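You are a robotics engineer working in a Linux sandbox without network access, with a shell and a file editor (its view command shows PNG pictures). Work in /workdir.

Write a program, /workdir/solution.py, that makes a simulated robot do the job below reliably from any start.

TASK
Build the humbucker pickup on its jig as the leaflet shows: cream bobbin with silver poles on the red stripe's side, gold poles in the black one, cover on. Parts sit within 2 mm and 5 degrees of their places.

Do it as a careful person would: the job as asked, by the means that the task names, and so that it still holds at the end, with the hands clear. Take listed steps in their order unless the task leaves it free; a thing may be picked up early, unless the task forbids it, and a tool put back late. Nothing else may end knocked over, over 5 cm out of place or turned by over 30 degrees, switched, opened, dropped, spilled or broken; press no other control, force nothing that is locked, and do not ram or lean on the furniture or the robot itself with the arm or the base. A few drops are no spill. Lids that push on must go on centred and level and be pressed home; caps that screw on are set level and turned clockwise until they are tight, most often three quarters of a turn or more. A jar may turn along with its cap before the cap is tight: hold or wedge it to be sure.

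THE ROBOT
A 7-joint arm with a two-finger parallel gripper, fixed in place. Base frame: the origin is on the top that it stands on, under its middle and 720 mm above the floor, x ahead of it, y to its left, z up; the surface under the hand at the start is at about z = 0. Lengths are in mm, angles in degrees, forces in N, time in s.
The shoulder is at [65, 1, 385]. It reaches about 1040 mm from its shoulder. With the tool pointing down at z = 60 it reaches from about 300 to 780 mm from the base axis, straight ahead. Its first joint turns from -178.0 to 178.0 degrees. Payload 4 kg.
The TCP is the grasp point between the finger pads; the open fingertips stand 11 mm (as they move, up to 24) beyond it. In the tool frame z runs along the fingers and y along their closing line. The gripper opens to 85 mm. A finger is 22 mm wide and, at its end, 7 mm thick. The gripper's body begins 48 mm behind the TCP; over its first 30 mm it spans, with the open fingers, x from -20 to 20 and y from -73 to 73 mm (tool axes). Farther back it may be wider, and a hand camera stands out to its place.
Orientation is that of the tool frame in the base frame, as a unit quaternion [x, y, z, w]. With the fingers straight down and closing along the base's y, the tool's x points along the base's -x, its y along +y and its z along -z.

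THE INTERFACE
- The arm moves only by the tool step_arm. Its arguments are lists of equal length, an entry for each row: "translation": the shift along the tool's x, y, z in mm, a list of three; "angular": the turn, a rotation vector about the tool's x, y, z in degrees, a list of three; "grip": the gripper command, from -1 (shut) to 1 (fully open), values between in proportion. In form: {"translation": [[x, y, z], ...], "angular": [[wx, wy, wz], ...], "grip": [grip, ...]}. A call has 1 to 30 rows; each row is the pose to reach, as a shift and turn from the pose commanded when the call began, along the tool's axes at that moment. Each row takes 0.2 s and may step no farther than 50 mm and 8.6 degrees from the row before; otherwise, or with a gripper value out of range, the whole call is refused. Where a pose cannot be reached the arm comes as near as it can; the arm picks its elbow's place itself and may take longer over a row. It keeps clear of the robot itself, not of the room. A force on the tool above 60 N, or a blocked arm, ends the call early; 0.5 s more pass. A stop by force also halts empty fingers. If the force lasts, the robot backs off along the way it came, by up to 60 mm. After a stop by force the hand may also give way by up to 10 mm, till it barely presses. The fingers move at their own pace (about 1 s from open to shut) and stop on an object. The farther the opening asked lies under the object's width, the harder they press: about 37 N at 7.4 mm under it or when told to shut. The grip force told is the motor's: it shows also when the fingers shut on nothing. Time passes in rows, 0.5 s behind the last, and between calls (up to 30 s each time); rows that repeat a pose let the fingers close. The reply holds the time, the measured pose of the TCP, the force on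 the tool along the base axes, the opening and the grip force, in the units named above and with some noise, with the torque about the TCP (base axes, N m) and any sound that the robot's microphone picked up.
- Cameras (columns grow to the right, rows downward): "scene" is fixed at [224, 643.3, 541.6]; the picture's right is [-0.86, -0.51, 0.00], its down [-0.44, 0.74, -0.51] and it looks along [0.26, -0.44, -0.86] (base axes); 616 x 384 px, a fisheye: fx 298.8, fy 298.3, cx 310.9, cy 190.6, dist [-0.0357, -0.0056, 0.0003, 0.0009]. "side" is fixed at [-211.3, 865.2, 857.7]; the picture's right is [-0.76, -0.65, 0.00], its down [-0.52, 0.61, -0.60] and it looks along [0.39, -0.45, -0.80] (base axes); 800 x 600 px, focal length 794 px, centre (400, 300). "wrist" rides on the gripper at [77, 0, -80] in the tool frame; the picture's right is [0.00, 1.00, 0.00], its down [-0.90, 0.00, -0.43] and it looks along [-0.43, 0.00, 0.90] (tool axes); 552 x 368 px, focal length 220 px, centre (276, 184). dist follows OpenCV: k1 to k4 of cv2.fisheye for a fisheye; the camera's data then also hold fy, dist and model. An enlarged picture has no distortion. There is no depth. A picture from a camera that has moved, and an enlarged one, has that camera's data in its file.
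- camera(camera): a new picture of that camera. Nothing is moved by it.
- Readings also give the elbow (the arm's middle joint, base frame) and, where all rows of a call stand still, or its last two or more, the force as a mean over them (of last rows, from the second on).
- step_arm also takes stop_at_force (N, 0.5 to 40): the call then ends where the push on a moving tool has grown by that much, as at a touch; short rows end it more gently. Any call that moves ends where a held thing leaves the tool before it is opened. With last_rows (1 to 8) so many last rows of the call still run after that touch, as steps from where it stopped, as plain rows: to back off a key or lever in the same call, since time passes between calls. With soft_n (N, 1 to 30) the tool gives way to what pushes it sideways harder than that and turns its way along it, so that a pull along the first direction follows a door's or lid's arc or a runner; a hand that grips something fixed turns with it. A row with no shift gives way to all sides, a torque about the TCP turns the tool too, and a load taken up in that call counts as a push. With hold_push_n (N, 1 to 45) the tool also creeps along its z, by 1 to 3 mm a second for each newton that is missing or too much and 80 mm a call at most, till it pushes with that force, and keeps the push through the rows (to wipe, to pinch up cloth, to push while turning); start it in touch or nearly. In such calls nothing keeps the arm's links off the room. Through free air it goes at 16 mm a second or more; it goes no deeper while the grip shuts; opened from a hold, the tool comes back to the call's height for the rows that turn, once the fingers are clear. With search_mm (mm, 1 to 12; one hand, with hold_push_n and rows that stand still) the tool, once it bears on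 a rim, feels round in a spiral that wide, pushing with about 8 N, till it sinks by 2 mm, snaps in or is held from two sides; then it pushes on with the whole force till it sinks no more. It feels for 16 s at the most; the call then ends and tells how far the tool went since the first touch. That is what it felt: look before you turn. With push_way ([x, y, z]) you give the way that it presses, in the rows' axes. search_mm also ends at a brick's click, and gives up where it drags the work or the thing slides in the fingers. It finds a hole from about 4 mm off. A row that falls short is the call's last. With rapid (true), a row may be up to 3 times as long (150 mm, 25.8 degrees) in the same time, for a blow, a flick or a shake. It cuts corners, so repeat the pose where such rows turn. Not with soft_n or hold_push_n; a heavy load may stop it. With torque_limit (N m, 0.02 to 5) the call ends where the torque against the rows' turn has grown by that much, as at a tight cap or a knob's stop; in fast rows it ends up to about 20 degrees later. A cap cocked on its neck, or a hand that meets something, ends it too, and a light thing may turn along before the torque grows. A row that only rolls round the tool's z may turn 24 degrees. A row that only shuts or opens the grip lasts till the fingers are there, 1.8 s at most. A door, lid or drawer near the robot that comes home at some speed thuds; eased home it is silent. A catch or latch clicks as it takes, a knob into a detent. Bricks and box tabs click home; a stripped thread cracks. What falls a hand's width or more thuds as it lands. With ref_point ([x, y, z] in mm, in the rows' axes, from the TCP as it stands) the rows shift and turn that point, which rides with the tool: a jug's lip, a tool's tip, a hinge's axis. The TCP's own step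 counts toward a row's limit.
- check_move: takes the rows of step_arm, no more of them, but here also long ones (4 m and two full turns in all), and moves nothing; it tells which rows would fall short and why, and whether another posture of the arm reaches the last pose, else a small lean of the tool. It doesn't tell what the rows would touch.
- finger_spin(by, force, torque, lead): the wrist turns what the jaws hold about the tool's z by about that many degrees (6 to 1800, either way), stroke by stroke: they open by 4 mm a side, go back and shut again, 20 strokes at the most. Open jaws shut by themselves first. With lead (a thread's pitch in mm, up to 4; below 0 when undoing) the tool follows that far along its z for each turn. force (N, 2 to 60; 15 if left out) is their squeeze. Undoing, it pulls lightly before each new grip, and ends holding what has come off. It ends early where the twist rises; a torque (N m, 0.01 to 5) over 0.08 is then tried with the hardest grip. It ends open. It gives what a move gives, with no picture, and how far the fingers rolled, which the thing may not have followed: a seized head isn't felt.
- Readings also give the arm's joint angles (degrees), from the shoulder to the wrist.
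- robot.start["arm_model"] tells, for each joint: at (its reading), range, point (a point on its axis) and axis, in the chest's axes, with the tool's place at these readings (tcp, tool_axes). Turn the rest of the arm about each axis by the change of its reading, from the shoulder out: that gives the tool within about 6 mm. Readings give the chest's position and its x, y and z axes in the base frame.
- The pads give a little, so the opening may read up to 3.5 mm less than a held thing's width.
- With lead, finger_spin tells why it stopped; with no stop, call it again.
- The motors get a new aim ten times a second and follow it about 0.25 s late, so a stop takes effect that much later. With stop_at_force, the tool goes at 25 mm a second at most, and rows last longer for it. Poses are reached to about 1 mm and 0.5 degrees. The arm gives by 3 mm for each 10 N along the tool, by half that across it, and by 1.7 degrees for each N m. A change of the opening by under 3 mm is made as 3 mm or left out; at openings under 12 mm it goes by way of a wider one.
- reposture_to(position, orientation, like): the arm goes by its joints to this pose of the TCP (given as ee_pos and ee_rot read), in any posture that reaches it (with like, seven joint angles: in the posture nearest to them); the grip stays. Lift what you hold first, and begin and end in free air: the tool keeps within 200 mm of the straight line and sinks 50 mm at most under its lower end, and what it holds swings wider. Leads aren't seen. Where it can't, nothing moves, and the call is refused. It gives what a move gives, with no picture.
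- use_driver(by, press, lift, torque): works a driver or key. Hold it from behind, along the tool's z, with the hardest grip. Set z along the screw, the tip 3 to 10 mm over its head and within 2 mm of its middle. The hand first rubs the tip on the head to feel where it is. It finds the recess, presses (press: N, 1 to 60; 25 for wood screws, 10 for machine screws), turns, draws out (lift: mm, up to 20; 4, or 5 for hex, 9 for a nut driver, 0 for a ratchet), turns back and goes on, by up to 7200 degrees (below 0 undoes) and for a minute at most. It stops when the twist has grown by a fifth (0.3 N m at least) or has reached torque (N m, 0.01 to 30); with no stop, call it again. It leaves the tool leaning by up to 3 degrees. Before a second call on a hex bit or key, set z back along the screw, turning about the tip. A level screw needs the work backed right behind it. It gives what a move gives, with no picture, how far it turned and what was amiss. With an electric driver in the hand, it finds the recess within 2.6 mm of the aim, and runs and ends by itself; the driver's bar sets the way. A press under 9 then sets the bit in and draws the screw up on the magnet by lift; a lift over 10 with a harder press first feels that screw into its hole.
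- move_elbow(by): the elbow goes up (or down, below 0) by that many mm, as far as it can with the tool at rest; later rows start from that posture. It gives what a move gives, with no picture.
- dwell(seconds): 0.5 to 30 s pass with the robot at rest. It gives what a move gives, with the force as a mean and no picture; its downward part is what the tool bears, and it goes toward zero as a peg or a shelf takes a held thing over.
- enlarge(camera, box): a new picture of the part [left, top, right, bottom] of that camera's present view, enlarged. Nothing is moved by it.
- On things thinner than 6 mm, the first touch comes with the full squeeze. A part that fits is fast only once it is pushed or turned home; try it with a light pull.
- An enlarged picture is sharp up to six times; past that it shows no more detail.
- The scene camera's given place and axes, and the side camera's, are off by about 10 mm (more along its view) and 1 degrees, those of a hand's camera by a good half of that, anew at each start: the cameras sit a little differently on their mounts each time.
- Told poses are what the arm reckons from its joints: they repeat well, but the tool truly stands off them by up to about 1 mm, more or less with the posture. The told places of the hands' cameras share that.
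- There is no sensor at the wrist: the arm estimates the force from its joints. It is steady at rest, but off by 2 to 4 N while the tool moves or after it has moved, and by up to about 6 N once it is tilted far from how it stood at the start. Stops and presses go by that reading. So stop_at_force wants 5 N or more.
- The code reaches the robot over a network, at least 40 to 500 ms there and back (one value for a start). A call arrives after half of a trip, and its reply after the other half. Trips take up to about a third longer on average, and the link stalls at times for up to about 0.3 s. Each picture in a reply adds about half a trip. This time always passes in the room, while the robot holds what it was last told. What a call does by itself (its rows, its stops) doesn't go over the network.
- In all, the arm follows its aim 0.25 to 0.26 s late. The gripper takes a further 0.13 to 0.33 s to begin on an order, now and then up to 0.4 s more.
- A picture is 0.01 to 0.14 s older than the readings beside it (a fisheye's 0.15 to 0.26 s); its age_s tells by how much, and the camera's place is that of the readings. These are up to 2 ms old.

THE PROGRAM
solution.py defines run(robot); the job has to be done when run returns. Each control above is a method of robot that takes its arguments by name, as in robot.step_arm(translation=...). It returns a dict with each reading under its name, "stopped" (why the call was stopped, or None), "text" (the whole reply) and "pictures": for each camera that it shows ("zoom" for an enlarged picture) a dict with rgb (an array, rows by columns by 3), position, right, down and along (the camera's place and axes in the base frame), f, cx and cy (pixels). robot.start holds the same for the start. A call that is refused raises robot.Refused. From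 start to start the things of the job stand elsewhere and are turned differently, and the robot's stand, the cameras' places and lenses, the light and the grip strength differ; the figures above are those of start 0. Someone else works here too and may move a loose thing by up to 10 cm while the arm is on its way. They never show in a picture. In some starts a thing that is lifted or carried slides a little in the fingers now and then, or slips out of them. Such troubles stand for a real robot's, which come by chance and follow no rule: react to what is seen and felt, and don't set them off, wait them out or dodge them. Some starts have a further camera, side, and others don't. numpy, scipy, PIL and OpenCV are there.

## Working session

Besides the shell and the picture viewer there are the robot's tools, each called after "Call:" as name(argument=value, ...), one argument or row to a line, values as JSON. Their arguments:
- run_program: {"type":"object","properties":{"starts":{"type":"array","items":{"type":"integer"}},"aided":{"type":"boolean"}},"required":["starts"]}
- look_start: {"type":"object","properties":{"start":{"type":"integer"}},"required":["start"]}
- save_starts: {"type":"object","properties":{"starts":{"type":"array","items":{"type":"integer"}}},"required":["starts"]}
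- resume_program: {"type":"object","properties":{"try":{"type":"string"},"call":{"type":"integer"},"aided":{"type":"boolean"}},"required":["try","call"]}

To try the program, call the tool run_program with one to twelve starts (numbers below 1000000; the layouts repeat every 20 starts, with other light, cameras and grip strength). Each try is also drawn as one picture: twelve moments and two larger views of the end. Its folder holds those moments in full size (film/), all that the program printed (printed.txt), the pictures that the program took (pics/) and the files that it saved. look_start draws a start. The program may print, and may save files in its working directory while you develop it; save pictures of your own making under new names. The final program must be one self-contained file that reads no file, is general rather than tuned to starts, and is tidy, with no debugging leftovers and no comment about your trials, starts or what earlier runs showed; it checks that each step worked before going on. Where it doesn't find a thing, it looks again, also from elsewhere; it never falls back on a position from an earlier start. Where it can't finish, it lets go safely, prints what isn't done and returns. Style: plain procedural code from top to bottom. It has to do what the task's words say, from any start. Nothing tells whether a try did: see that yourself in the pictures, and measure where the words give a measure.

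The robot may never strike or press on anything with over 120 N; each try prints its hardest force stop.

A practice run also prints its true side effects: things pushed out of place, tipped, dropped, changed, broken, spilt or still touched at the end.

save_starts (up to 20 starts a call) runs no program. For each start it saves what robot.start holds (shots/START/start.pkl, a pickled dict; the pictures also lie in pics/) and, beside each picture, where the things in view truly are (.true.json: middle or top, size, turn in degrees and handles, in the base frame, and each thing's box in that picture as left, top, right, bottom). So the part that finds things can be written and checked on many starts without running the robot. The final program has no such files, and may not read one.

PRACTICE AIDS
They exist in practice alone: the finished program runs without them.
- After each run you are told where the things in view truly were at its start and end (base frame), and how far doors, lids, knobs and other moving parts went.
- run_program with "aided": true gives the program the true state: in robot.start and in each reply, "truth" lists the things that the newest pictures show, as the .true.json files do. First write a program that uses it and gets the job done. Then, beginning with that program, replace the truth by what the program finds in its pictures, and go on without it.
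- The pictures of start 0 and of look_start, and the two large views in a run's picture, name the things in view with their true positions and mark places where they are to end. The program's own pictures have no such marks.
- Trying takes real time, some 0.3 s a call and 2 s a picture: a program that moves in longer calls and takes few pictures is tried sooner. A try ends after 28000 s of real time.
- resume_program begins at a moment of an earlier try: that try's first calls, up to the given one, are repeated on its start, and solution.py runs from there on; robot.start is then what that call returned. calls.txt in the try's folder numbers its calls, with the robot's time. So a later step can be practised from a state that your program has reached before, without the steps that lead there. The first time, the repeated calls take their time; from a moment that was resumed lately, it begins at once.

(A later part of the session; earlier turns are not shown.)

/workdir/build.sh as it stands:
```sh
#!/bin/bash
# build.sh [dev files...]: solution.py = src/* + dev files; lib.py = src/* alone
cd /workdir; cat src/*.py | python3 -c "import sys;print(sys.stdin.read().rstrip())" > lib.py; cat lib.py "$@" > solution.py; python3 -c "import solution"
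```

```bash
cd /workdir && for s in 925 605 1005 1045 1065 1085 1009; do echo "== $s"; sed -n '/confirmed/,/^\(MISSED\|PICKED\)/p' runs/042_start$s/log.txt | grep  "send\|PICKED" | sed 's/ q\[.*\]//' | cut -c1-130 | sed -n 2,7p; done
./build.sh && cp solution.py good_043.py && diff good_036.py solution.py; awk 'length > 120' solution.py | wc -l
```

```text
== 925
   send n14 t108.5 [302.2 353.   29.2] yaw 94.3 tilt 1.7 err [0.8 0.3 2. ] F[0.8, -1.7, 4.0] w36.4 {'stop_at_force': 7} 
   send n2 t109.5 [303.  353.3  31.2] yaw 94.5 tilt 1.7 err [0.  0.  0.2] F[0.0, -1.0, 0.3] w36.0  
   send n4 t111.8 [303.  353.3  31.2] yaw 94.5 tilt 1.7 err [1.2 0.2 1.3] F[0.8, -1.3, 4.5] w21.6  
   send n2 t112.8 [303.2 353.3  38.4] yaw 94.4 tilt 1.7 err [ 0.8 -0.1 -0.6] F[2.8, -1.0, -1.1] w21.6  
   send n4 t114.2 [303.2 353.3  61.4] yaw 94.4 tilt 1.7 err [-0.2 -0.2 -0.4] F[-1.0, -0.4, -2.1] w21.6  
PICKED True 21.6 True
== 605
   send n14 t127.8 [302.7 364.8  30.4] yaw 94.3 tilt 6.1 err [0.7 0.1 0.4] F[-1.5, -1.2, 2.1] w27.6 {'stop_at_force': 7} 
   send n2 t128.8 [303.3 364.9  29.9] yaw 94.5 tilt 6.4 err [ 0.2 -0.1  0.9] F[-1.6, -0.7, 2.0] w27.6  
   send n4 t130.6 [303.3 364.9  30. ] yaw 94.5 tilt 6.4 err [1.8 0.3 1.7] F[1.1, -1.0, 3.4] w21.2  
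   send n2 t131.5 [303.6 364.9  37.3] yaw 94.5 tilt 6.3 err [ 1.5 -0.4 -0.8] F[4.3, -1.1, -0.8] w21.2  
   send n4 t132.9 [303.6 364.9  60.3] yaw 94.5 tilt 6.3 err [-0.7 -0.1  0.3] F[2.3, -0.3, -0.6] w21.2  
PICKED True 21.2 True
== 1005
   send n14 t128.2 [302.7 352.4  29.1] yaw 94.3 tilt 0.8 err [ 0.8 -0.2  2.1] F[0.0, -0.9, 4.4] w36.4 {'stop_at_force': 7} 
   send n2 t129.3 [303.5 352.2  31.2] yaw 94.2 tilt 0.9 err [-0.1  0.   0. ] F[0.1, -0.8, 3.0] w36.4  
   send n4 t131.1 [303.5 352.2  31.2] yaw 94.2 tilt 0.9 err [0.6 0.6 1.3] F[-0.3, -0.9, 4.0] w24.0  
   send n2 t132.2 [303.6 352.3  38.4] yaw 94.2 tilt 0.9 err [-0.5 -0.4 -1.2] F[0.3, -0.4, -2.1] w22.8  
   send n4 t133.7 [303.6 352.3  61.4] yaw 94.2 tilt 0.9 err [-0.1  0.  -0.6] F[0.6, -0.2, -1.5] w22.8  
PICKED True 22.8 True
== 1045
   send n14 t121.0 [302.8 352.3  28.9] yaw 94.3 tilt 1.9 err [ 0.2 -0.5  2.3] F[-1.5, -0.6, 2.9] w36.1 {'stop_at_force': 7} stoppe
   send n2 t122.0 [303.  351.8  31.2] yaw 94.3 tilt 2.2 err [0.2 0.1 0. ] F[-1.4, -0.4, 2.5] w36.1  
   send n4 t124.0 [303.1 351.8  31.2] yaw 94.3 tilt 2.2 err [1.  0.5 1.6] F[-2.7, 0.1, 3.6] w24.0  
   send n2 t124.9 [303.4 352.   38.7] yaw 94.2 tilt 2.1 err [-1.   0.1 -0.5] F[-2.4, -0.3, -1.3] w22.9  
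   send n4 t126.3 [303.4 352.   61.7] yaw 94.2 tilt 2.1 err [-0.2  0.1 -0.6] F[-2.4, 0.1, -0.8] w22.9  
PICKED True 22.9 False
== 1065
   send n14 t112.5 [303.3 352.9  28.8] yaw 94.1 tilt 1.3 err [0.4 0.2 2.8] F[-1.9, -0.1, 0.9] w36.5 {'stop_at_force': 7} stopped i
   send n2 t113.5 [303.7 353.1  31.6] yaw 94.3 tilt 1.2 err [ 0.2 -0.1  0.1] F[-1.9, 0.1, 0.3] w36.1  
   send n4 t115.5 [303.8 353.   31.6] yaw 94.3 tilt 1.2 err [0.8 0.4 1.8] F[-2.3, -0.2, 2.2] w23.6  
   send n2 t116.5 [304.1 353.2  39.3] yaw 94.3 tilt 1.1 err [-0.3 -0.6 -1. ] F[-2.8, 0.5, -1.2] w22.8  
   send n4 t117.9 [304.1 353.2  62.3] yaw 94.3 tilt 1.1 err [ 0.  -0.2 -0.3] F[-0.5, 1.1, -2.0] w22.8  
PICKED True 22.8 True
== 1085
   send n14 t110.0 [302.6 340.6  28.9] yaw 94.3 tilt 1.5 err [0.3 0.1 2.7] F[-1.2, -0.8, 1.3] w36.0 {'stop_at_force': 7} stopped i
   send n2 t111.0 [302.9 340.7  31.6] yaw 94.1 tilt 1.4 err [0.2 0.  0. ] F[-1.0, -0.6, 0.8] w36.0  
   send n4 t113.0 [303.  340.7  31.6] yaw 94.1 tilt 1.4 err [0.7 0.4 1.7] F[0.0, -0.7, 3.5] w24.0  
   send n2 t114.0 [303.2 340.8  39.2] yaw 94.1 tilt 1.4 err [-0.9 -0.5 -0.6] F[0.1, -1.6, -1.8] w23.2  
   send n4 t115.4 [303.2 340.8  62.2] yaw 94.1 tilt 1.4 err [-0.  -0.1  0.3] F[1.4, -1.0, -3.3] w23.2  
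PICKED True 23.2 True
== 1009
   send n14 t120.6 [343.1 222.5  30.4] yaw 102.9 tilt 3.4 err [ 0.6 -0.4  1.6] F[-0.5, 0.2, 5.4] w31.1 {'stop_at_force': 7} 
   send n2 t121.6 [343.7 222.1  31.5] yaw 103.2 tilt 3.4 err [0.  0.  0.6] F[-0.6, 0.3, 3.6] w31.1  
   send n4 t123.8 [343.7 222.1  31.6] yaw 103.2 tilt 3.4 err [-0.8  0.1  1.1] F[-2.9, 0.3, 7.2] w24.5  
   send n2 t124.9 [343.7 222.1  38.6] yaw 103.2 tilt 3.4 err [ 0.  -0.3 -1. ] F[-0.7, 0.4, -1.0] w24.5  
   send n4 t126.3 [343.7 222.1  61.6] yaw 103.2 tilt 3.4 err [-0.4 -0.3 -0.1] F[-0.5, 1.2, -1.0] w24.5  
PICKED True 24.5 False
1565c1565
< # Shutting fingers ride up over the thin baseplate unless their tips are sprung this far onto the floor.
---
> # Shutting fingers ride up over the baseplate or a leaning bobbin unless sprung this far onto the floor.
1608c1608,1610
<     on_floor = hand_gap(fixtures(cell), [plan.opening], shift(*away * (-sinking - 1.5)) @ goal) < 0
---
>     leaning = part.shape == "bobbin" and plan.regrasp
>     lowest = shift(*away * -(sinking + (3 if leaning else 1.5))) @ goal
>     on_floor = hand_gap(fixtures(cell), [plan.opening], lowest) < 0
1614c1616
<     if part.shape == "plate" and (stopped or on_floor):
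---
>     if (part.shape == "plate" or leaning) and (stopped or on_floor):
0
```

Call:
run_program(
  starts=[1100,1101,1104,1105,1107,1108,1109,1110,1114,1117,1119,1125],
)

```text
start 1100: the program ran to its end; ended at 566 s after 398 calls; force stops 0; side effects: none; picture: runs/043_start1100/film.png
truly, at the start (base frame, mm): brass baseplate middle [130.0, 305.0, 25.0], turned -90.0 degrees; wound cream bobbin middle [195.0, 305.0, 16.0], turned -90.0 degrees; wound black bobbin middle [270.0, 266.0, 16.0], turned 102.0 degrees; silver pole piece middle [117.0, 699.0, 23.0], turned -90.0 degrees; silver pole piece middle [193.0, 579.0, 19.0], turned 45.0 degrees; silver pole piece middle [100.0, 534.0, 19.0], turned 59.0 degrees; silver pole piece middle [85.0, 611.0, 10.0], turned 101.0 degrees; gold pole piece middle [194.0, 609.0, 19.0], turned 103.0 degrees; gold pole piece middle [220.0, 618.0, 19.0], turned 8.0 degrees; gold pole piece middle [73.0, 370.0, 10.0], turned -168.0 degrees; gold pole piece middle [78.0, 322.0, 10.0], turned 28.0 degrees; black pickup cover middle [241.0, 692.0, 17.0], turned -132.0 degrees; pickup jig middle [180.0, 470.0, 24.0], turned -90.0 degrees; pickup parts board middle [190.0, 470.0, 9.0], turned -90.0 degrees; pickup leaflet middle [450.0, 399.0, 133.0], turned -80.0 degrees
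truly, at the end (base frame, mm): brass baseplate middle [180.0, 470.0, 36.0], turned -90.0 degrees; wound cream bobbin middle [169.0, 469.0, 39.0], turned -90.0 degrees; wound black bobbin middle [191.0, 469.0, 39.0], turned 90.0 degrees; silver pole piece middle [168.0, 460.0, 42.0], turned -106.0 degrees; silver pole piece middle [169.0, 498.0, 42.0], turned 135.0 degrees; silver pole piece middle [169.0, 479.0, 42.0], turned 45.0 degrees; silver pole piece middle [168.0, 441.0, 42.0], turned -162.0 degrees; gold pole piece middle [190.0, 441.0, 42.0], turned 106.0 degrees; gold pole piece middle [191.0, 479.0, 42.0], turned 17.0 degrees; gold pole piece middle [191.0, 498.0, 42.0], turned -74.0 degrees; gold pole piece middle [191.0, 460.0, 42.0], turned 16.0 degrees; black pickup cover middle [180.0, 470.0, 41.0], turned -90.0 degrees; pickup jig middle [180.0, 470.0, 24.0], turned -90.0 degrees; pickup parts board middle [190.0, 470.0, 9.0], turned -90.0 degrees; pickup leaflet middle [450.0, 399.0, 133.0], turned -80.0 degrees
Trying again: the jig is not where it was.
The pickup is built.

start 1101: the program ran to its end; ended at 607 s after 351 calls; force stops 0; side effects: none; picture: runs/043_start1101/film.png
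truly, at the start (base frame, mm): brass baseplate middle [541.0, 371.0, 25.0], turned 45.0 degrees; wound cream bobbin middle [562.0, 467.0, 16.0], turned 133.0 degrees; wound black bobbin middle [443.0, 433.0, 16.0], turned 166.0 degrees; silver pole piece middle [337.0, 8.0, 10.0], turned -149.0 degrees; silver pole piece middle [314.0, 78.0, 10.0], turned 106.0 degrees; silver pole piece middle [434.0, 233.0, 19.0], turned -113.0 degrees; silver pole piece middle [541.0, 255.0, 10.0], turned -24.0 degrees; gold pole piece middle [160.0, 190.0, 19.0], turned 27.0 degrees; gold pole piece middle [300.0, 231.0, 19.0], turned -81.0 degrees; gold pole piece middle [322.0, 134.0, 23.0], turned 45.0 degrees; gold pole piece middle [421.0, 198.0, 19.0], turned 179.0 degrees; black pickup cover middle [233.0, 279.0, 17.0], turned 65.0 degrees; pickup jig middle [389.0, 290.0, 24.0], turned 45.0 degrees; pickup parts board middle [382.0, 297.0, 9.0], turned 45.0 degrees
truly, at the end (base frame, mm): brass baseplate middle [389.0, 289.0, 36.0], turned 45.0 degrees; wound cream bobbin middle [397.0, 281.0, 39.0], turned 45.0 degrees; wound black bobbin middle [381.0, 297.0, 39.0], turned -135.0 degrees; silver pole piece middle [390.0, 274.0, 42.0], turned -103.0 degrees; silver pole piece middle [417.0, 301.0, 42.0], turned -161.0 degrees; silver pole piece middle [376.0, 261.0, 42.0], turned -175.0 degrees; silver pole piece middle [403.0, 288.0, 42.0], turned 5.0 degrees; gold pole piece middle [388.0, 304.0, 42.0], turned 7.0 degrees; gold pole piece middle [361.0, 276.0, 42.0], turned -2.0 degrees; gold pole piece middle [374.0, 290.0, 42.0], turned 60.0 degrees; gold pole piece middle [400.0, 317.0, 42.0], turned -168.0 degrees; black pickup cover middle [388.0, 289.0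, 41.0], turned 45.0 degrees; pickup jig middle [389.0, 290.0, 24.0], turned 45.0 degrees; pickup parts board middle [382.0, 297.0, 9.0], turned 45.0 degrees; pickup leaflet middle [171.0, 457.0, 133.0], turned 50.0 degrees; blue flannel middle [581.0, 694.0, 17.0], its own corners [[550.0, 621.0, 1.0], [652.0, 661.0, 2.0], [632.0, 778.0, 7.0], [472.0, 689.0, 3.0]], 30% lying open
The pickup is built.

start 1104: the program ran to its end; ended at 516 s after 356 calls; force stops 0; side effects: none; picture: runs/043_start1104/film.png
truly, at the start (base frame, mm): brass baseplate middle [272.0, 159.0, 25.0], turned -135.0 degrees; wound cream bobbin middle [359.0, 122.0, 16.0], turned -77.0 degrees; wound black bobbin middle [339.0, 16.0, 16.0], turned -19.0 degrees; silver pole piece middle [501.0, 469.0, 10.0], turned 49.0 degrees; silver pole piece middle [546.0, 392.0, 23.0], turned -135.0 degrees; silver pole piece middle [394.0, 346.0, 10.0], turned 66.0 degrees; silver pole piece middle [445.0, 396.0, 10.0], turned -126.0 degrees; gold pole piece middle [653.0, 354.0, 19.0], turned 8.0 degrees; gold pole piece middle [666.0, 375.0, 10.0], turned 31.0 degrees; gold pole piece middle [301.0, 236.0, 19.0], turned -142.0 degrees; gold pole piece middle [350.0, 308.0, 10.0], turned -114.0 degrees; black pickup cover middle [561.0, 301.0, 17.0], turned -3.0 degrees; pickup jig middle [424.0, 240.0, 24.0], turned -135.0 degrees; pickup parts board middle [431.0, 233.0, 9.0], turned -135.0 degrees; pickup leaflet middle [632.0, 90.0, 133.0], turned -132.0 degrees
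truly, at the end (base frame, mm): brass baseplate middle [424.0, 241.0, 36.0], turned -135.0 degrees; wound cream bobbin middle [416.0, 248.0, 39.0], turned 45.0 degrees; wound black bobbin middle [431.0, 233.0, 39.0], turned 45.0 degrees; silver pole piece middle [423.0, 255.0, 42.0], turned -33.0 degrees; silver pole piece middle [409.0, 241.0, 42.0], turned -136.0 degrees; silver pole piece middle [395.0, 228.0, 42.0], turned 67.0 degrees; silver pole piece middle [436.0, 268.0, 42.0], turned -25.0 degrees; gold pole piece middle [438.0, 239.0, 42.0], turned -5.0 degrees; gold pole piece middle [411.0, 212.0, 42.0], turned 28.0 degrees; gold pole piece middle [424.0, 226.0, 42.0], turned -147.0 degrees; gold pole piece middle [452.0, 253.0, 42.0], turned -30.0 degrees; black pickup cover middle [424.0, 241.0, 41.0], turned 45.0 degrees; pickup jig middle [424.0, 241.0, 24.0], turned -135.0 degrees; pickup parts board middle [431.0, 233.0, 9.0], turned -135.0 degrees; pickup leaflet middle [632.0, 90.0, 133.0], turned -132.0 degrees; blue flannel middle [233.0, -163.0, 17.0], its own corners [[264.0, -91.0, 1.0], [161.0, -131.0, 2.0], [181.0, -247.0, 7.0], [342.0, -159.0, 3.0]], 30% lying open
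The pickup is built.

start 1105: the program ran to its end; ended at 707 s after 478 calls; force stops 0; side effects: none; picture: runs/043_start1105/film.png
truly, at the start (base frame, mm): brass baseplate middle [130.0, 305.0, 25.0], turned -90.0 degrees; wound cream bobbin middle [206.0, 245.0, 16.0], turned -98.0 degrees; wound black bobbin middle [303.0, 353.0, 11.0], turned -86.0 degrees; silver pole piece middle [22.0, 703.0, 10.0], turned -174.0 degrees; silver pole piece middle [241.0, 722.0, 19.0], turned -139.0 degrees; silver pole piece middle [186.0, 603.0, 19.0], turned -26.0 degrees; silver pole piece middle [114.0, 427.0, 19.0], turned -41.0 degrees; gold pole piece middle [199.0, 687.0, 19.0], turned 35.0 degrees; gold pole piece middle [64.0, 667.0, 5.0], turned 87.0 degrees; gold pole piece middle [65.0, 595.0, 5.0], turned 91.0 degrees; gold pole piece middle [94.0, 491.0, 19.0], turned 43.0 degrees; black pickup cover middle [271.0, 610.0, 17.0], turned -84.0 degrees; pickup leaflet middle [450.0, 491.0, 133.0], turned -92.0 degrees; pickup jig middle [180.0, 470.0, 24.0], turned -90.0 degrees; pickup parts board middle [190.0, 470.0, 9.0], turned -90.0 degrees
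truly, at the end (base frame, mm): brass baseplate middle [180.0, 470.0, 36.0], turned -90.0 degrees; wound cream bobbin middle [169.0, 470.0, 39.0], turned -90.0 degrees; wound black bobbin middle [191.0, 470.0, 39.0], turned -90.0 degrees; silver pole piece middle [169.0, 498.0, 42.0], turned -100.0 degrees; silver pole piece middle [169.0, 441.0, 42.0], turned -134.0 degrees; silver pole piece middle [169.0, 460.0, 42.0], turned -21.0 degrees; silver pole piece middle [169.0, 479.0, 42.0], turned -48.0 degrees; gold pole piece middle [191.0, 498.0, 42.0], turned 137.0 degrees; gold pole piece middle [191.0, 460.0, 42.0], turned 105.0 degrees; gold pole piece middle [190.0, 441.0, 42.0], turned -105.0 degrees; gold pole piece middle [191.0, 479.0, 42.0], turned 26.0 degrees; black pickup cover middle [180.0, 470.0, 41.0], turned -90.0 degrees; pickup jig middle [180.0, 470.0, 24.0], turned -90.0 degrees; pickup parts board middle [190.0, 470.0, 9.0], turned -90.0 degrees; pickup leaflet middle [450.0, 491.0, 133.0], turned -92.0 degrees
Trying again: the black bobbin is not in the fingers.
Trying again: a move was stopped: stopped in row 4: the held thing left the tool; the commanded pose is now the measured one.
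The pickup is built.

start 1107: the program ran to its end; ended at 717 s after 447 calls; force stops 0; side effects: none; picture: runs/043_start1107/film.png
truly, at the start (base frame, mm): brass baseplate middle [180.0, 305.0, 25.0], turned -90.0 degrees; wound cream bobbin middle [303.0, 212.0, 16.0], turned 165.0 degrees; wound black bobbin middle [336.0, 517.0, 16.0], turned 84.0 degrees; silver pole piece middle [118.0, 692.0, 5.0], turned 89.0 degrees; silver pole piece middle [238.0, 685.0, 19.0], turned -122.0 degrees; silver pole piece middle [107.0, 396.0, 10.0], turned -4.0 degrees; silver pole piece middle [158.0, 565.0, 19.0], turned -117.0 degrees; gold pole piece middle [251.0, 604.0, 19.0], turned -165.0 degrees; gold pole piece middle [246.0, 577.0, 19.0], turned -67.0 degrees; gold pole piece middle [129.0, 597.0, 10.0], turned -118.0 degrees; gold pole piece middle [92.0, 331.0, 10.0], turned 33.0 degrees; black pickup cover middle [295.0, 645.0, 17.0], turned -90.0 degrees
truly, at the end (base frame, mm): brass baseplate middle [230.0, 470.0, 36.0], turned -90.0 degrees; wound cream bobbin middle [219.0, 470.0, 39.0], turned -90.0 degrees; wound black bobbin middle [241.0, 470.0, 39.0], turned 90.0 degrees; silver pole piece middle [219.0, 441.0, 42.0], turned 132.0 degrees; silver pole piece middle [219.0, 461.0, 42.0], turned -126.0 degrees; silver pole piece middle [219.0, 499.0, 42.0], turned 81.0 degrees; silver pole piece middle [219.0, 480.0, 42.0], turned -107.0 degrees; gold pole piece middle [241.0, 480.0, 42.0], turned -165.0 degrees; gold pole piece middle [241.0, 460.0, 42.0], turned -78.0 degrees; gold pole piece middle [241.0, 499.0, 42.0], turned -26.0 degrees; gold pole piece middle [241.0, 442.0, 42.0], turned 14.0 degrees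; black pickup cover middle [230.0, 470.0, 41.0], turned -90.0 degrees; pickup jig middle [230.0, 470.0, 24.0], turned -90.0 degrees; pickup parts board middle [240.0, 470.0, 9.0], turned -90.0 degrees; pickup leaflet middle [507.0, 487.0, 133.0], turned -86.0 degrees
Trying again: the silver pole is not where it was seen.
The pickup is built.

start 1108: the program ran to its end; ended at 617 s after 368 calls; force stops 0; side effects: none; picture: runs/043_start1108/film.png
truly, at the start (base frame, mm): brass baseplate middle [308.0, 53.0, 25.0], turned -135.0 degrees; wound cream bobbin middle [354.0, 7.0, 16.0], turned -135.0 degrees; wound black bobbin middle [424.0, -67.0, 14.0], turned -104.0 degrees; silver pole piece middle [540.0, 383.0, 10.0], turned 155.0 degrees; silver pole piece middle [681.0, 265.0, 19.0], turned 81.0 degrees; silver pole piece middle [477.0, 302.0, 10.0], turned 29.0 degrees; silver pole piece middle [276.0, 112.0, 10.0], turned 116.0 degrees; gold pole piece middle [537.0, 189.0, 19.0], turned -58.0 degrees; gold pole piece middle [600.0, 262.0, 19.0], turned -21.0 degrees; gold pole piece middle [412.0, 202.0, 19.0], turned -52.0 degrees; gold pole piece middle [448.0, 268.0, 10.0], turned -160.0 degrees; black pickup cover middle [643.0, 192.0, 17.0], turned 138.0 degrees; pickup jig middle [460.0, 134.0, 24.0], turned -135.0 degrees; pickup parts board middle [467.0, 127.0, 9.0], turned -135.0 degrees; pickup leaflet middle [655.0, -55.0, 133.0], turned -134.0 degrees
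truly, at the end (base frame, mm): brass baseplate middle [459.0, 134.0, 36.0], turned -135.0 degrees; wound cream bobbin middle [451.0, 142.0, 39.0], turned -135.0 degrees; wound black bobbin middle [467.0, 126.0, 39.0], turned -135.0 degrees; silver pole piece middle [431.0, 122.0, 42.0], turned 148.0 degrees; silver pole piece middle [458.0, 149.0, 42.0], turned 93.0 degrees; silver pole piece middle [472.0, 162.0, 42.0], turned 119.0 degrees; silver pole piece middle [444.0, 136.0, 42.0], turned 123.0 degrees; gold pole piece middle [460.0, 119.0, 42.0], turned -63.0 degrees; gold pole piece middle [447.0, 106.0, 42.0], turned -27.0 degrees; gold pole piece middle [487.0, 147.0, 42.0], turned 27.0 degrees; gold pole piece middle [474.0, 133.0, 42.0], turned 178.0 degrees; black pickup cover middle [460.0, 134.0, 41.0], turned -135.0 degrees; pickup jig middle [460.0, 134.0, 24.0], turned -135.0 degrees; pickup parts board middle [467.0, 127.0, 9.0], turned -135.0 degrees; pickup leaflet middle [655.0, -55.0, 133.0], turned -134.0 degrees
The pickup is built.

start 1109: the program ran to its end; ended at 620 s after 382 calls; force stops 0; side effects: none; picture: runs/043_start1109/film.png
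truly, at the start (base frame, mm): brass baseplate middle [180.0, 255.0, 25.0], turned -90.0 degrees; wound cream bobbin middle [249.0, 215.0, 16.0], turned 95.0 degrees; wound black bobbin middle [349.0, 197.0, 13.0], turned 103.0 degrees; silver pole piece middle [120.0, 638.0, 10.0], turned 119.0 degrees; silver pole piece middle [209.0, 613.0, 23.0], turned -90.0 degrees; silver pole piece middle [114.0, 265.0, 10.0], turned -151.0 degrees; silver pole piece middle [91.0, 349.0, 10.0], turned -127.0 degrees; gold pole piece middle [236.0, 611.0, 19.0], turned 140.0 degrees; gold pole piece middle [277.0, 559.0, 19.0], turned 74.0 degrees; gold pole piece middle [121.0, 341.0, 10.0], turned 45.0 degrees; gold pole piece middle [119.0, 304.0, 10.0], turned 173.0 degrees; black pickup cover middle [319.0, 644.0, 17.0], turned 33.0 degrees; pickup jig middle [230.0, 420.0, 24.0], turned -90.0 degrees; pickup parts board middle [240.0, 420.0, 9.0], turned -90.0 degrees
truly, at the end (base frame, mm): brass baseplate middle [230.0, 420.0, 36.0], turned -90.0 degrees; wound cream bobbin middle [219.0, 420.0, 39.0], turned 90.0 degrees; wound black bobbin middle [241.0, 419.0, 39.0], turned 90.0 degrees; silver pole piece middle [219.0, 391.0, 42.0], turned 118.0 degrees; silver pole piece middle [219.0, 429.0, 42.0], turned -91.0 degrees; silver pole piece middle [219.0, 410.0, 42.0], turned -164.0 degrees; silver pole piece middle [219.0, 448.0, 42.0], turned -44.0 degrees; gold pole piece middle [241.0, 391.0, 42.0], turned 140.0 degrees; gold pole piece middle [241.0, 410.0, 42.0], turned 75.0 degrees; gold pole piece middle [241.0, 448.0, 42.0], turned 135.0 degrees; gold pole piece middle [242.0, 429.0, 42.0], turned 169.0 degrees; black pickup cover middle [230.0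, 420.0, 41.0], turned 90.0 degrees; pickup jig middle [230.0, 420.0, 24.0], turned -90.0 degrees; pickup parts board middle [240.0, 420.0, 9.0], turned -90.0 degrees; pickup leaflet middle [488.0, 368.0, 133.0], turned -91.0 degrees; blue flannel middle [380.0, -1.0, 17.0], its own corners [[350.0, 72.0, 1.0], [306.0, -28.0, 2.0], [403.0, -97.0, 7.0], [454.0, 79.0, 3.0]], 30% lying open
The pickup is built.

start 1110: the program ran to its end; ended at 602 s after 368 calls; force stops 0; side effects: none; picture: runs/043_start1110/film.png
truly, at the start (base frame, mm): brass baseplate middle [255.0, -130.0, 25.0], turned -180.0 degrees; wound cream bobbin middle [255.0, -195.0, 16.0], turned -180.0 degrees; wound black bobbin middle [255.0, -255.0, 16.0], turned -180.0 degrees; silver pole piece middle [654.0, -30.0, 10.0], turned -16.0 degrees; silver pole piece middle [689.0, -266.0, 10.0], turned 177.0 degrees; silver pole piece middle [477.0, -79.0, 10.0], turned -98.0 degrees; silver pole piece middle [559.0, -93.0, 19.0], turned -112.0 degrees; gold pole piece middle [649.0, -159.0, 23.0], turned 180.0 degrees; gold pole piece middle [602.0, -202.0, 19.0], turned 168.0 degrees; gold pole piece middle [380.0, -80.0, 10.0], turned -151.0 degrees; gold pole piece middle [341.0, -54.0, 10.0], turned 93.0 degrees; black pickup cover middle [618.0, -285.0, 17.0], turned 36.0 degrees; pickup jig middle [420.0, -180.0, 24.0], turned 180.0 degrees; pickup parts board middle [420.0, -190.0, 9.0], turned 180.0 degrees; pickup leaflet middle [381.0, -456.0, 133.0], turned -177.0 degrees
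truly, at the end (base frame, mm): brass baseplate middle [420.0, -180.0, 36.0], turned 180.0 degrees; wound cream bobbin middle [420.0, -169.0, 39.0], turned 180.0 degrees; wound black bobbin middle [420.0, -191.0, 39.0], turned -180.0 degrees; silver pole piece middle [448.0, -169.0, 42.0], turned 59.0 degrees; silver pole piece middle [429.0, -169.0, 42.0], turned 172.0 degrees; silver pole piece middle [391.0, -169.0, 42.0], turned -18.0 degrees; silver pole piece middle [410.0, -169.0, 42.0], turned -139.0 degrees; gold pole piece middle [391.0, -191.0, 42.0], turned 165.0 degrees; gold pole piece middle [410.0, -190.0, 42.0], turned 164.0 degrees; gold pole piece middle [429.0, -191.0, 42.0], turned -164.0 degrees; gold pole piece middle [448.0, -191.0, 42.0], turned -173.0 degrees; black pickup cover middle [420.0, -179.0, 41.0], turned 0.0 degrees; pickup jig middle [420.0, -180.0, 24.0], turned 180.0 degrees; pickup parts board middle [420.0, -190.0, 9.0], turned 180.0 degrees; pickup leaflet middle [381.0, -456.0, 133.0], turned -177.0 degrees
The pickup is built.

start 1114: the program ran to its end; ended at 610 s after 357 calls; force stops 0; side effects: none; picture: runs/043_start1114/film.png
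truly, at the start (base frame, mm): brass baseplate middle [124.0, -237.0, 25.0], turned 135.0 degrees; wound cream bobbin middle [-8.0, -275.0, 16.0], turned -154.0 degrees; wound black bobbin middle [97.0, -400.0, 16.0], turned -44.0 degrees; silver pole piece middle [445.0, -488.0, 10.0], turned 10.0 degrees; silver pole piece middle [320.0, -544.0, 19.0], turned -78.0 degrees; silver pole piece middle [314.0, -420.0, 19.0], turned 99.0 degrees; silver pole piece middle [346.0, -385.0, 10.0], turned -130.0 degrees; gold pole piece middle [397.0, -445.0, 10.0], turned -78.0 degrees; gold pole piece middle [327.0, -603.0, 19.0], turned 69.0 degrees; gold pole piece middle [199.0, -241.0, 10.0], turned -10.0 degrees; gold pole piece middle [173.0, -198.0, 10.0], turned -115.0 degrees; black pickup cover middle [250.0, -537.0, 17.0], turned 39.0 degrees; pickup jig middle [205.0, -389.0, 24.0], turned 135.0 degrees; pickup parts board middle [198.0, -396.0, 9.0], turned 135.0 degrees
truly, at the end (base frame, mm): brass baseplate middle [205.0, -389.0, 36.0], turned 135.0 degrees; wound cream bobbin middle [213.0, -381.0, 39.0], turned -45.0 degrees; wound black bobbin middle [198.0, -396.0, 39.0], turned -45.0 degrees; silver pole piece middle [206.0, -374.0, 42.0], turned -62.0 degrees; silver pole piece middle [233.0, -401.0, 42.0], turned 5.0 degrees; silver pole piece middle [193.0, -360.0, 42.0], turned 94.0 degrees; silver pole piece middle [220.0, -387.0, 42.0], turned -153.0 degrees; gold pole piece middle [177.0, -376.0, 42.0], turned 6.0 degrees; gold pole piece middle [191.0, -390.0, 42.0], turned 54.0 degrees; gold pole piece middle [218.0, -416.0, 42.0], turned 90.0 degrees; gold pole piece middle [204.0, -403.0, 42.0], turned -84.0 degrees; black pickup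 cover middle [205.0, -389.0, 41.0], turned 135.0 degrees; pickup jig middle [205.0, -389.0, 24.0], turned 135.0 degrees; pickup parts board middle [198.0, -396.0, 9.0], turned 135.0 degrees; pickup leaflet middle [-57.0, -490.0, 133.0], turned 134.0 degrees
The pickup is built.

start 1117: the program ran to its end; ended at 373 s after 258 calls; force stops 0; side effects: none; picture: runs/043_start1117/film.png
truly, at the start (base frame, mm): brass baseplate middle [645.0, -120.0, 25.0], turned 0.0 degrees; wound cream bobbin middle [627.0, -54.0, 16.0], turned -176.0 degrees; wound black bobbin middle [530.0, 36.0, 16.0], turned 82.0 degrees; silver pole piece middle [241.0, -232.0, 10.0], turned 113.0 degrees; silver pole piece middle [295.0, -30.0, 19.0], turned 28.0 degrees; silver pole piece middle [541.0, -141.0, 19.0], turned 174.0 degrees; silver pole piece middle [368.0, -179.0, 10.0], turned 155.0 degrees; gold pole piece middle [307.0, -57.0, 19.0], turned 134.0 degrees; gold pole piece middle [287.0, -133.0, 23.0], turned 0.0 degrees; gold pole piece middle [323.0, -133.0, 23.0], turned 0.0 degrees; gold pole piece middle [468.0, -173.0, 10.0], turned 79.0 degrees; black pickup cover middle [402.0, 33.0, 17.0], turned 2.0 degrees; pickup jig middle [480.0, -70.0, 24.0], turned 0.0 degrees; pickup parts board middle [480.0, -60.0, 9.0], turned 0.0 degrees
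truly, at the end (base frame, mm): brass baseplate middle [645.0, -120.0, 25.0], turned 0.0 degrees; wound cream bobbin middle [627.0, -54.0, 16.0], turned -176.0 degrees; wound black bobbin middle [530.0, 36.0, 16.0], turned 82.0 degrees; silver pole piece middle [241.0, -232.0, 10.0], turned 113.0 degrees; silver pole piece middle [295.0, -30.0, 19.0], turned 28.0 degrees; silver pole piece middle [541.0, -141.0, 19.0], turned 174.0 degrees; silver pole piece middle [368.0, -179.0, 10.0], turned 155.0 degrees; gold pole piece middle [307.0, -57.0, 19.0], turned 134.0 degrees; gold pole piece middle [287.0, -133.0, 23.0], turned 0.0 degrees; gold pole piece middle [323.0, -133.0, 23.0], turned 0.0 degrees; gold pole piece middle [468.0, -173.0, 10.0], turned 79.0 degrees; black pickup cover middle [402.0, 33.0, 17.0], turned 2.0 degrees; red tape gun middle [54.0, 280.0, 29.0], turned 0.0 degrees
Stopped: the jig was not found. Not fitted: baseplate, cream bobbin, black bobbin, silver pole, silver pole, silver pole, silver pole, gold pole, gold pole, gold pole, gold pole, cover.

start 1119: the program ran to its end; ended at 604 s after 420 calls; force stops 0; side effects: none; picture: runs/043_start1119/film.png
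truly, at the start (base frame, mm): brass baseplate middle [53.0, -237.0, 25.0], turned 135.0 degrees; wound cream bobbin middle [7.0, -283.0, 16.0], turned 135.0 degrees; wound black bobbin middle [-93.0, -322.0, 15.0], turned 163.0 degrees; silver pole piece middle [412.0, -440.0, 10.0], turned 151.0 degrees; silver pole piece middle [269.0, -531.0, 19.0], turned 111.0 degrees; silver pole piece middle [234.0, -336.0, 10.0], turned 9.0 degrees; silver pole piece middle [156.0, -267.0, 5.0], turned -41.0 degrees; gold pole piece middle [216.0, -540.0, 19.0], turned 70.0 degrees; gold pole piece middle [278.0, -607.0, 19.0], turned -94.0 degrees; gold pole piece middle [177.0, -238.0, 10.0], turned 96.0 degrees; gold pole piece middle [253.0, -366.0, 10.0], turned 93.0 degrees; black pickup cover middle [30.0, -439.0, 17.0], turned 160.0 degrees
truly, at the end (base frame, mm): brass baseplate middle [134.0, -389.0, 36.0], turned 135.0 degrees; wound cream bobbin middle [142.0, -380.0, 39.0], turned 135.0 degrees; wound black bobbin middle [126.0, -396.0, 39.0], turned 135.0 degrees; silver pole piece middle [162.0, -400.0, 42.0], turned -150.0 degrees; silver pole piece middle [149.0, -387.0, 42.0], turned 118.0 degrees; silver pole piece middle [135.0, -373.0, 42.0], turned 92.0 degrees; silver pole piece middle [121.0, -360.0, 42.0], turned 89.0 degrees; gold pole piece middle [132.0, -403.0, 42.0], turned 62.0 degrees; gold pole piece middle [105.0, -376.0, 42.0], turned -86.0 degrees; gold pole piece middle [146.0, -416.0, 42.0], turned 178.0 degrees; gold pole piece middle [119.0, -389.0, 42.0], turned 80.0 degrees; black pickup cover middle [133.0, -388.0, 41.0], turned -45.0 degrees; pickup jig middle [134.0, -389.0, 24.0], turned 135.0 degrees; pickup parts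 board middle [127.0, -396.0, 9.0], turned 135.0 degrees; pickup leaflet middle [-76.0, -562.0, 133.0], turned 133.0 degrees
The pickup is built.

start 1125: the program ran to its end; ended at 775 s after 480 calls; force stops 0; side effects: none; picture: runs/043_start1125/film.png
truly, at the start (base frame, mm): brass baseplate middle [130.0, 305.0, 25.0], turned -90.0 degrees; wound cream bobbin middle [206.0, 245.0, 16.0], turned -98.0 degrees; wound black bobbin middle [303.0, 353.0, 11.0], turned -86.0 degrees; silver pole piece middle [22.0, 703.0, 10.0], turned -174.0 degrees; silver pole piece middle [241.0, 722.0, 19.0], turned -139.0 degrees; silver pole piece middle [186.0, 603.0, 19.0], turned -26.0 degrees; silver pole piece middle [114.0, 427.0, 19.0], turned -41.0 degrees; gold pole piece middle [199.0, 687.0, 19.0], turned 35.0 degrees; gold pole piece middle [64.0, 667.0, 5.0], turned 87.0 degrees; gold pole piece middle [65.0, 595.0, 5.0], turned 91.0 degrees; gold pole piece middle [94.0, 491.0, 19.0], turned 43.0 degrees; black pickup cover middle [271.0, 610.0, 17.0], turned -84.0 degrees
truly, at the end (base frame, mm): brass baseplate middle [180.0, 470.0, 36.0], turned -90.0 degrees; wound cream bobbin middle [168.0, 470.0, 39.0], turned -90.0 degrees; wound black bobbin middle [191.0, 470.0, 39.0], turned -91.0 degrees; silver pole piece middle [168.0, 441.0, 42.0], turned 161.0 degrees; silver pole piece middle [168.0, 498.0, 42.0], turned -136.0 degrees; silver pole piece middle [168.0, 479.0, 42.0], turned -17.0 degrees; silver pole piece middle [168.0, 460.0, 42.0], turned -48.0 degrees; gold pole piece middle [191.0, 498.0, 42.0], turned 146.0 degrees; gold pole piece middle [190.0, 460.0, 42.0], turned 135.0 degrees; gold pole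 piece middle [190.0, 441.0, 42.0], turned 17.0 degrees; gold pole piece middle [191.0, 479.0, 42.0], turned 24.0 degrees; black pickup cover middle [179.0, 470.0, 41.0], turned -90.0 degrees; pickup jig middle [180.0, 470.0, 24.0], turned -90.0 degrees; pickup parts board middle [190.0, 470.0, 9.0], turned -90.0 degrees; pickup leaflet middle [450.0, 491.0, 133.0], turned -92.0 degrees; blue flannel middle [330.0, 49.0, 17.0], its own corners [[300.0, 122.0, 1.0], [256.0, 22.0, 2.0], [353.0, -47.0, 7.0], [404.0, 129.0, 3.0]], 30% lying open
Trying again: a move was stopped: stopped in row 10: the held thing left the tool; the commanded pose is now the measured one.
The pickup is built.
```

```bash
cd /workdir; cat src/6_station.py; ls runs/043_start1117/pics | head -40; ls runs/043_start1117/pics | wc -l
```

```text
# ---------------------------------------------------------------- the jig, the board, the leaflet

STRIPE_POINTS = segment((-35, -37.1, JIG_BASE), (35, -37.1, JIG_BASE), 9)[:, :3]


def redness(view, jig):
    colour = colour_at(view, apply(jig, STRIPE_POINTS))
    return 0.0 if colour is None else (colour[0] - 2 * colour[1] + colour[2]) / (colour.sum() + 20)


def jig_candidates(view, frame, half_size, step):
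    """Scores and poses of jig-like rectangles with a red stripe, the best first."""
    grid = plan_grid(frame, half_size, step, JIG_BASE)
    field = softened(edge_field(view, grid)[0], 0.8)
    score, yaws = match(field, np.vstack([JIG_RIM, JIG_STRIPE[::2], JIG_PLATFORM]), step, range(0, 360, 4))
    found = []
    for index in peaks(score, 8 / step, 0.15, 15):
        jig = shift(*grid[index][:2]) @ turn(z=yaw_of(frame) + yaws[index])
        red = max(redness(view, jig @ shift(y=y)) for y in (-4, 0, 4))
        if red > 0.15:
            found.append((score[index] + min(red, 0.35), jig))
    return sorted(found, key=lambda candidate: -candidate[0])


def jig_guesses(cell):
    """Where the jig may be: from the first pictures, then from the hand's camera all round."""
    found = [candidate for picture in cell.robot.start["pictures"].values()
             for candidate in jig_candidates(make_view(picture), shift(250), (550, 750), 2.5)[:2]]
    for _, jig in sorted(found, key=lambda candidate: -candidate[0])[:3]:
        yield jig
    bearing = to_polar(cell.aim)[1]
    for target in sorted(range(-120, 121, 40), key=lambda option: abs(option - bearing)):
        swing_to(cell, target)
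        frame = shift(*cell.aim[:2, 3]) @ turn(z=target)
        view = snap(cell, corners_of(frame, (250, 400)))
        for _, jig in jig_candidates(view, frame, (330, 450), 2.0)[:1]:
            yield jig


def find_leaflet(view, board):
    """The pose of the middle of the leaflet's front foot: the edge where wood turns to paper."""
    paper = np.log(view.rgb[..., 2] + 25)
    best = 0.0, board @ shift(0, 140)
    for yaw in np.arange(-20, 20.1, 0.5):
        frame = board @ shift(0, 180) @ turn(z=yaw)
        grid = plan_grid(frame, (400, 70), 2.0, 0.0)
        plan, seen = plan_view(view, paper, grid)
        step = np.clip(plan[3:, :, 0] - plan[:-3, :, 0], 0, 0.4) * seen[3:] * seen[:-3]
        score = cv2.blur(step, (LEAFLET_WIDTH // 2, 2), borderType=cv2.BORDER_CONSTANT)
        row, column = np.unravel_index(score.argmax(), score.shape)
        if score[row, column] > max(best[0], 0.15):
            best = score[row, column], shift(*grid[row + 1, column]) @ turn(z=yaw_of(frame))
    return best[1]


def jig_in_view(view, guess):
    """The jig's pose in the frame of a camera whose own place is known only roughly."""
    results = []
    for _, jig in jig_candidates(view, guess, (115, 90), 1.2)[:2]:
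        ray = apply(jig, (0, 0, JIG_BASE)) - view.pose[:3, 3]
        results += [fit("bare jig", shift(*ray / norm(ray) * depth) @ jig, [view], (6, 6, 10, 1.5, 1.5, 3),
                        (7, 5, 3, 2, 1.5, 1)) for depth in (0, -10, 10)]
    jig, quality = max(results, key=lambda result: result[1], default=(guess, 0))
    if quality < 0.5:
        raise Trouble("the jig is not clear in a picture")
    return inv(view.pose) @ jig


def calibrate(cell, views):
    """Finds the camera's true seat on the hand, and the jig, from views all round the jig."""
    corners = corners_of(shift(z=JIG_BASE), (75, 45))
    rays = [apply(jig_in_view(view, cell.jig), corners) for view in views]

    def poses(change):
        return cell.mount @ from_vector(change), cell.jig @ shift(*change[6:8]) @ turn(z=change[8])

    def misses(change):
        mount, jig = poses(change)
        seen = [apply(inv(view.told @ mount) @ jig, corners) for view in views]
        off = [(a / a[:, 2:] - b / b[:, 2:])[:, :2] * b[:, 2:] for a, b in zip(seen, rays)]
        return np.r_[np.ravel(off), change[:6] / (6, 6, 8, 0.6, 0.6, 0.6)]

    result = least_squares(misses, np.zeros(9))
    if np.abs(result.fun[:-6]).max() > 3.5:
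        raise Trouble("the views of the jig do not agree")
    cell.mount, cell.jig = poses(result.x)
    for view in views:
        view.pose = view.told @ cell.mount


def find_station(cell):
    """Finds the jig, the board and the leaflet, and calibrates the hand's camera on the jig."""
    set_opening(cell, FULL_OPENING)
    for guess in jig_guesses(cell):
        swing_to(cell, to_polar(guess)[1])
        try:
            yaw = yaw_of(guess)
            overview = look(cell, guess @ shift(0, 45), (300, 165), guess[:3, 1] * 10 + (0, 0, 400),
                            (yaw - 90, yaw + 90))
            seen = jig_candidates(overview, guess, (150, 120), 1.5)
            if not seen or seen[0][0] < 0.6:
                continue
            cell.jig = seen[0][1]
            cell.board = cell.jig @ shift(*np.negative(JIG_AT))
            cell.leaflet = find_leaflet(overview, cell.board)
            bearing = to_polar(cell.jig)[1]
            side = np.sign(to_polar(cell.aim)[5])
            views = [look(cell, cell.jig @ shift(z=JIG_BASE), (90, 60), (0, 0, 185),
                          [bearing + side * (yaw + more) for more in (0, -20, 20)]) for yaw in (120, 40, -40, -120)]
            views += look_twice(cell, cell.jig @ shift(z=JIG_BASE), (90, 60), 240, 0.7)
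            calibrate(cell, views + [overview])
            cell.board = fit("board", cell.jig @ shift(*np.negative(JIG_AT)), [overview],
                             (10, 10, 0, 0, 0, 3), (8, 5, 3, 2, 1.5))[0]
            cell.leaflet = find_leaflet(overview, cell.board)
            return
        except Trouble:
            cell.jig = cell.board = cell.leaflet = None
    raise Trouble("the jig was not found")


def new_cell(robot):
    """All that is known of the workplace."""
    cell = SimpleNamespace(robot=robot, opening=FULL_OPENING, readings=1, mount=np.eye(4),
                           lens=make_view(robot.start["pictures"]["wrist"]),
                           jig=None, board=None, leaflet=None, loose=[], built=[], held=None,
                           surveys=0, looked_at=[], mishaps=[], doubt=None)
    note(cell, robot.start)
    cell.aim = cell.tool
    return cell


000_scene.json
000_scene.png
000_side.json
000_side.png
000_wrist.json
000_wrist.png
008_zoom.json
008_zoom.png
011_zoom.json
011_zoom.png
015_zoom.json
015_zoom.png
018_zoom.json
018_zoom.png
022_zoom.json
022_zoom.png
027_zoom.json
027_zoom.png
031_zoom.json
031_zoom.png
038_zoom.json
038_zoom.png
042_zoom.json
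042_zoom.png
046_zoom.json
046_zoom.png
049_zoom.json
049_zoom.png
053_zoom.json
053_zoom.png
058_zoom.json
058_zoom.png
062_zoom.json
062_zoom.png
069_zoom.json
069_zoom.png
073_zoom.json
073_zoom.png
077_zoom.json
077_zoom.png
132
```

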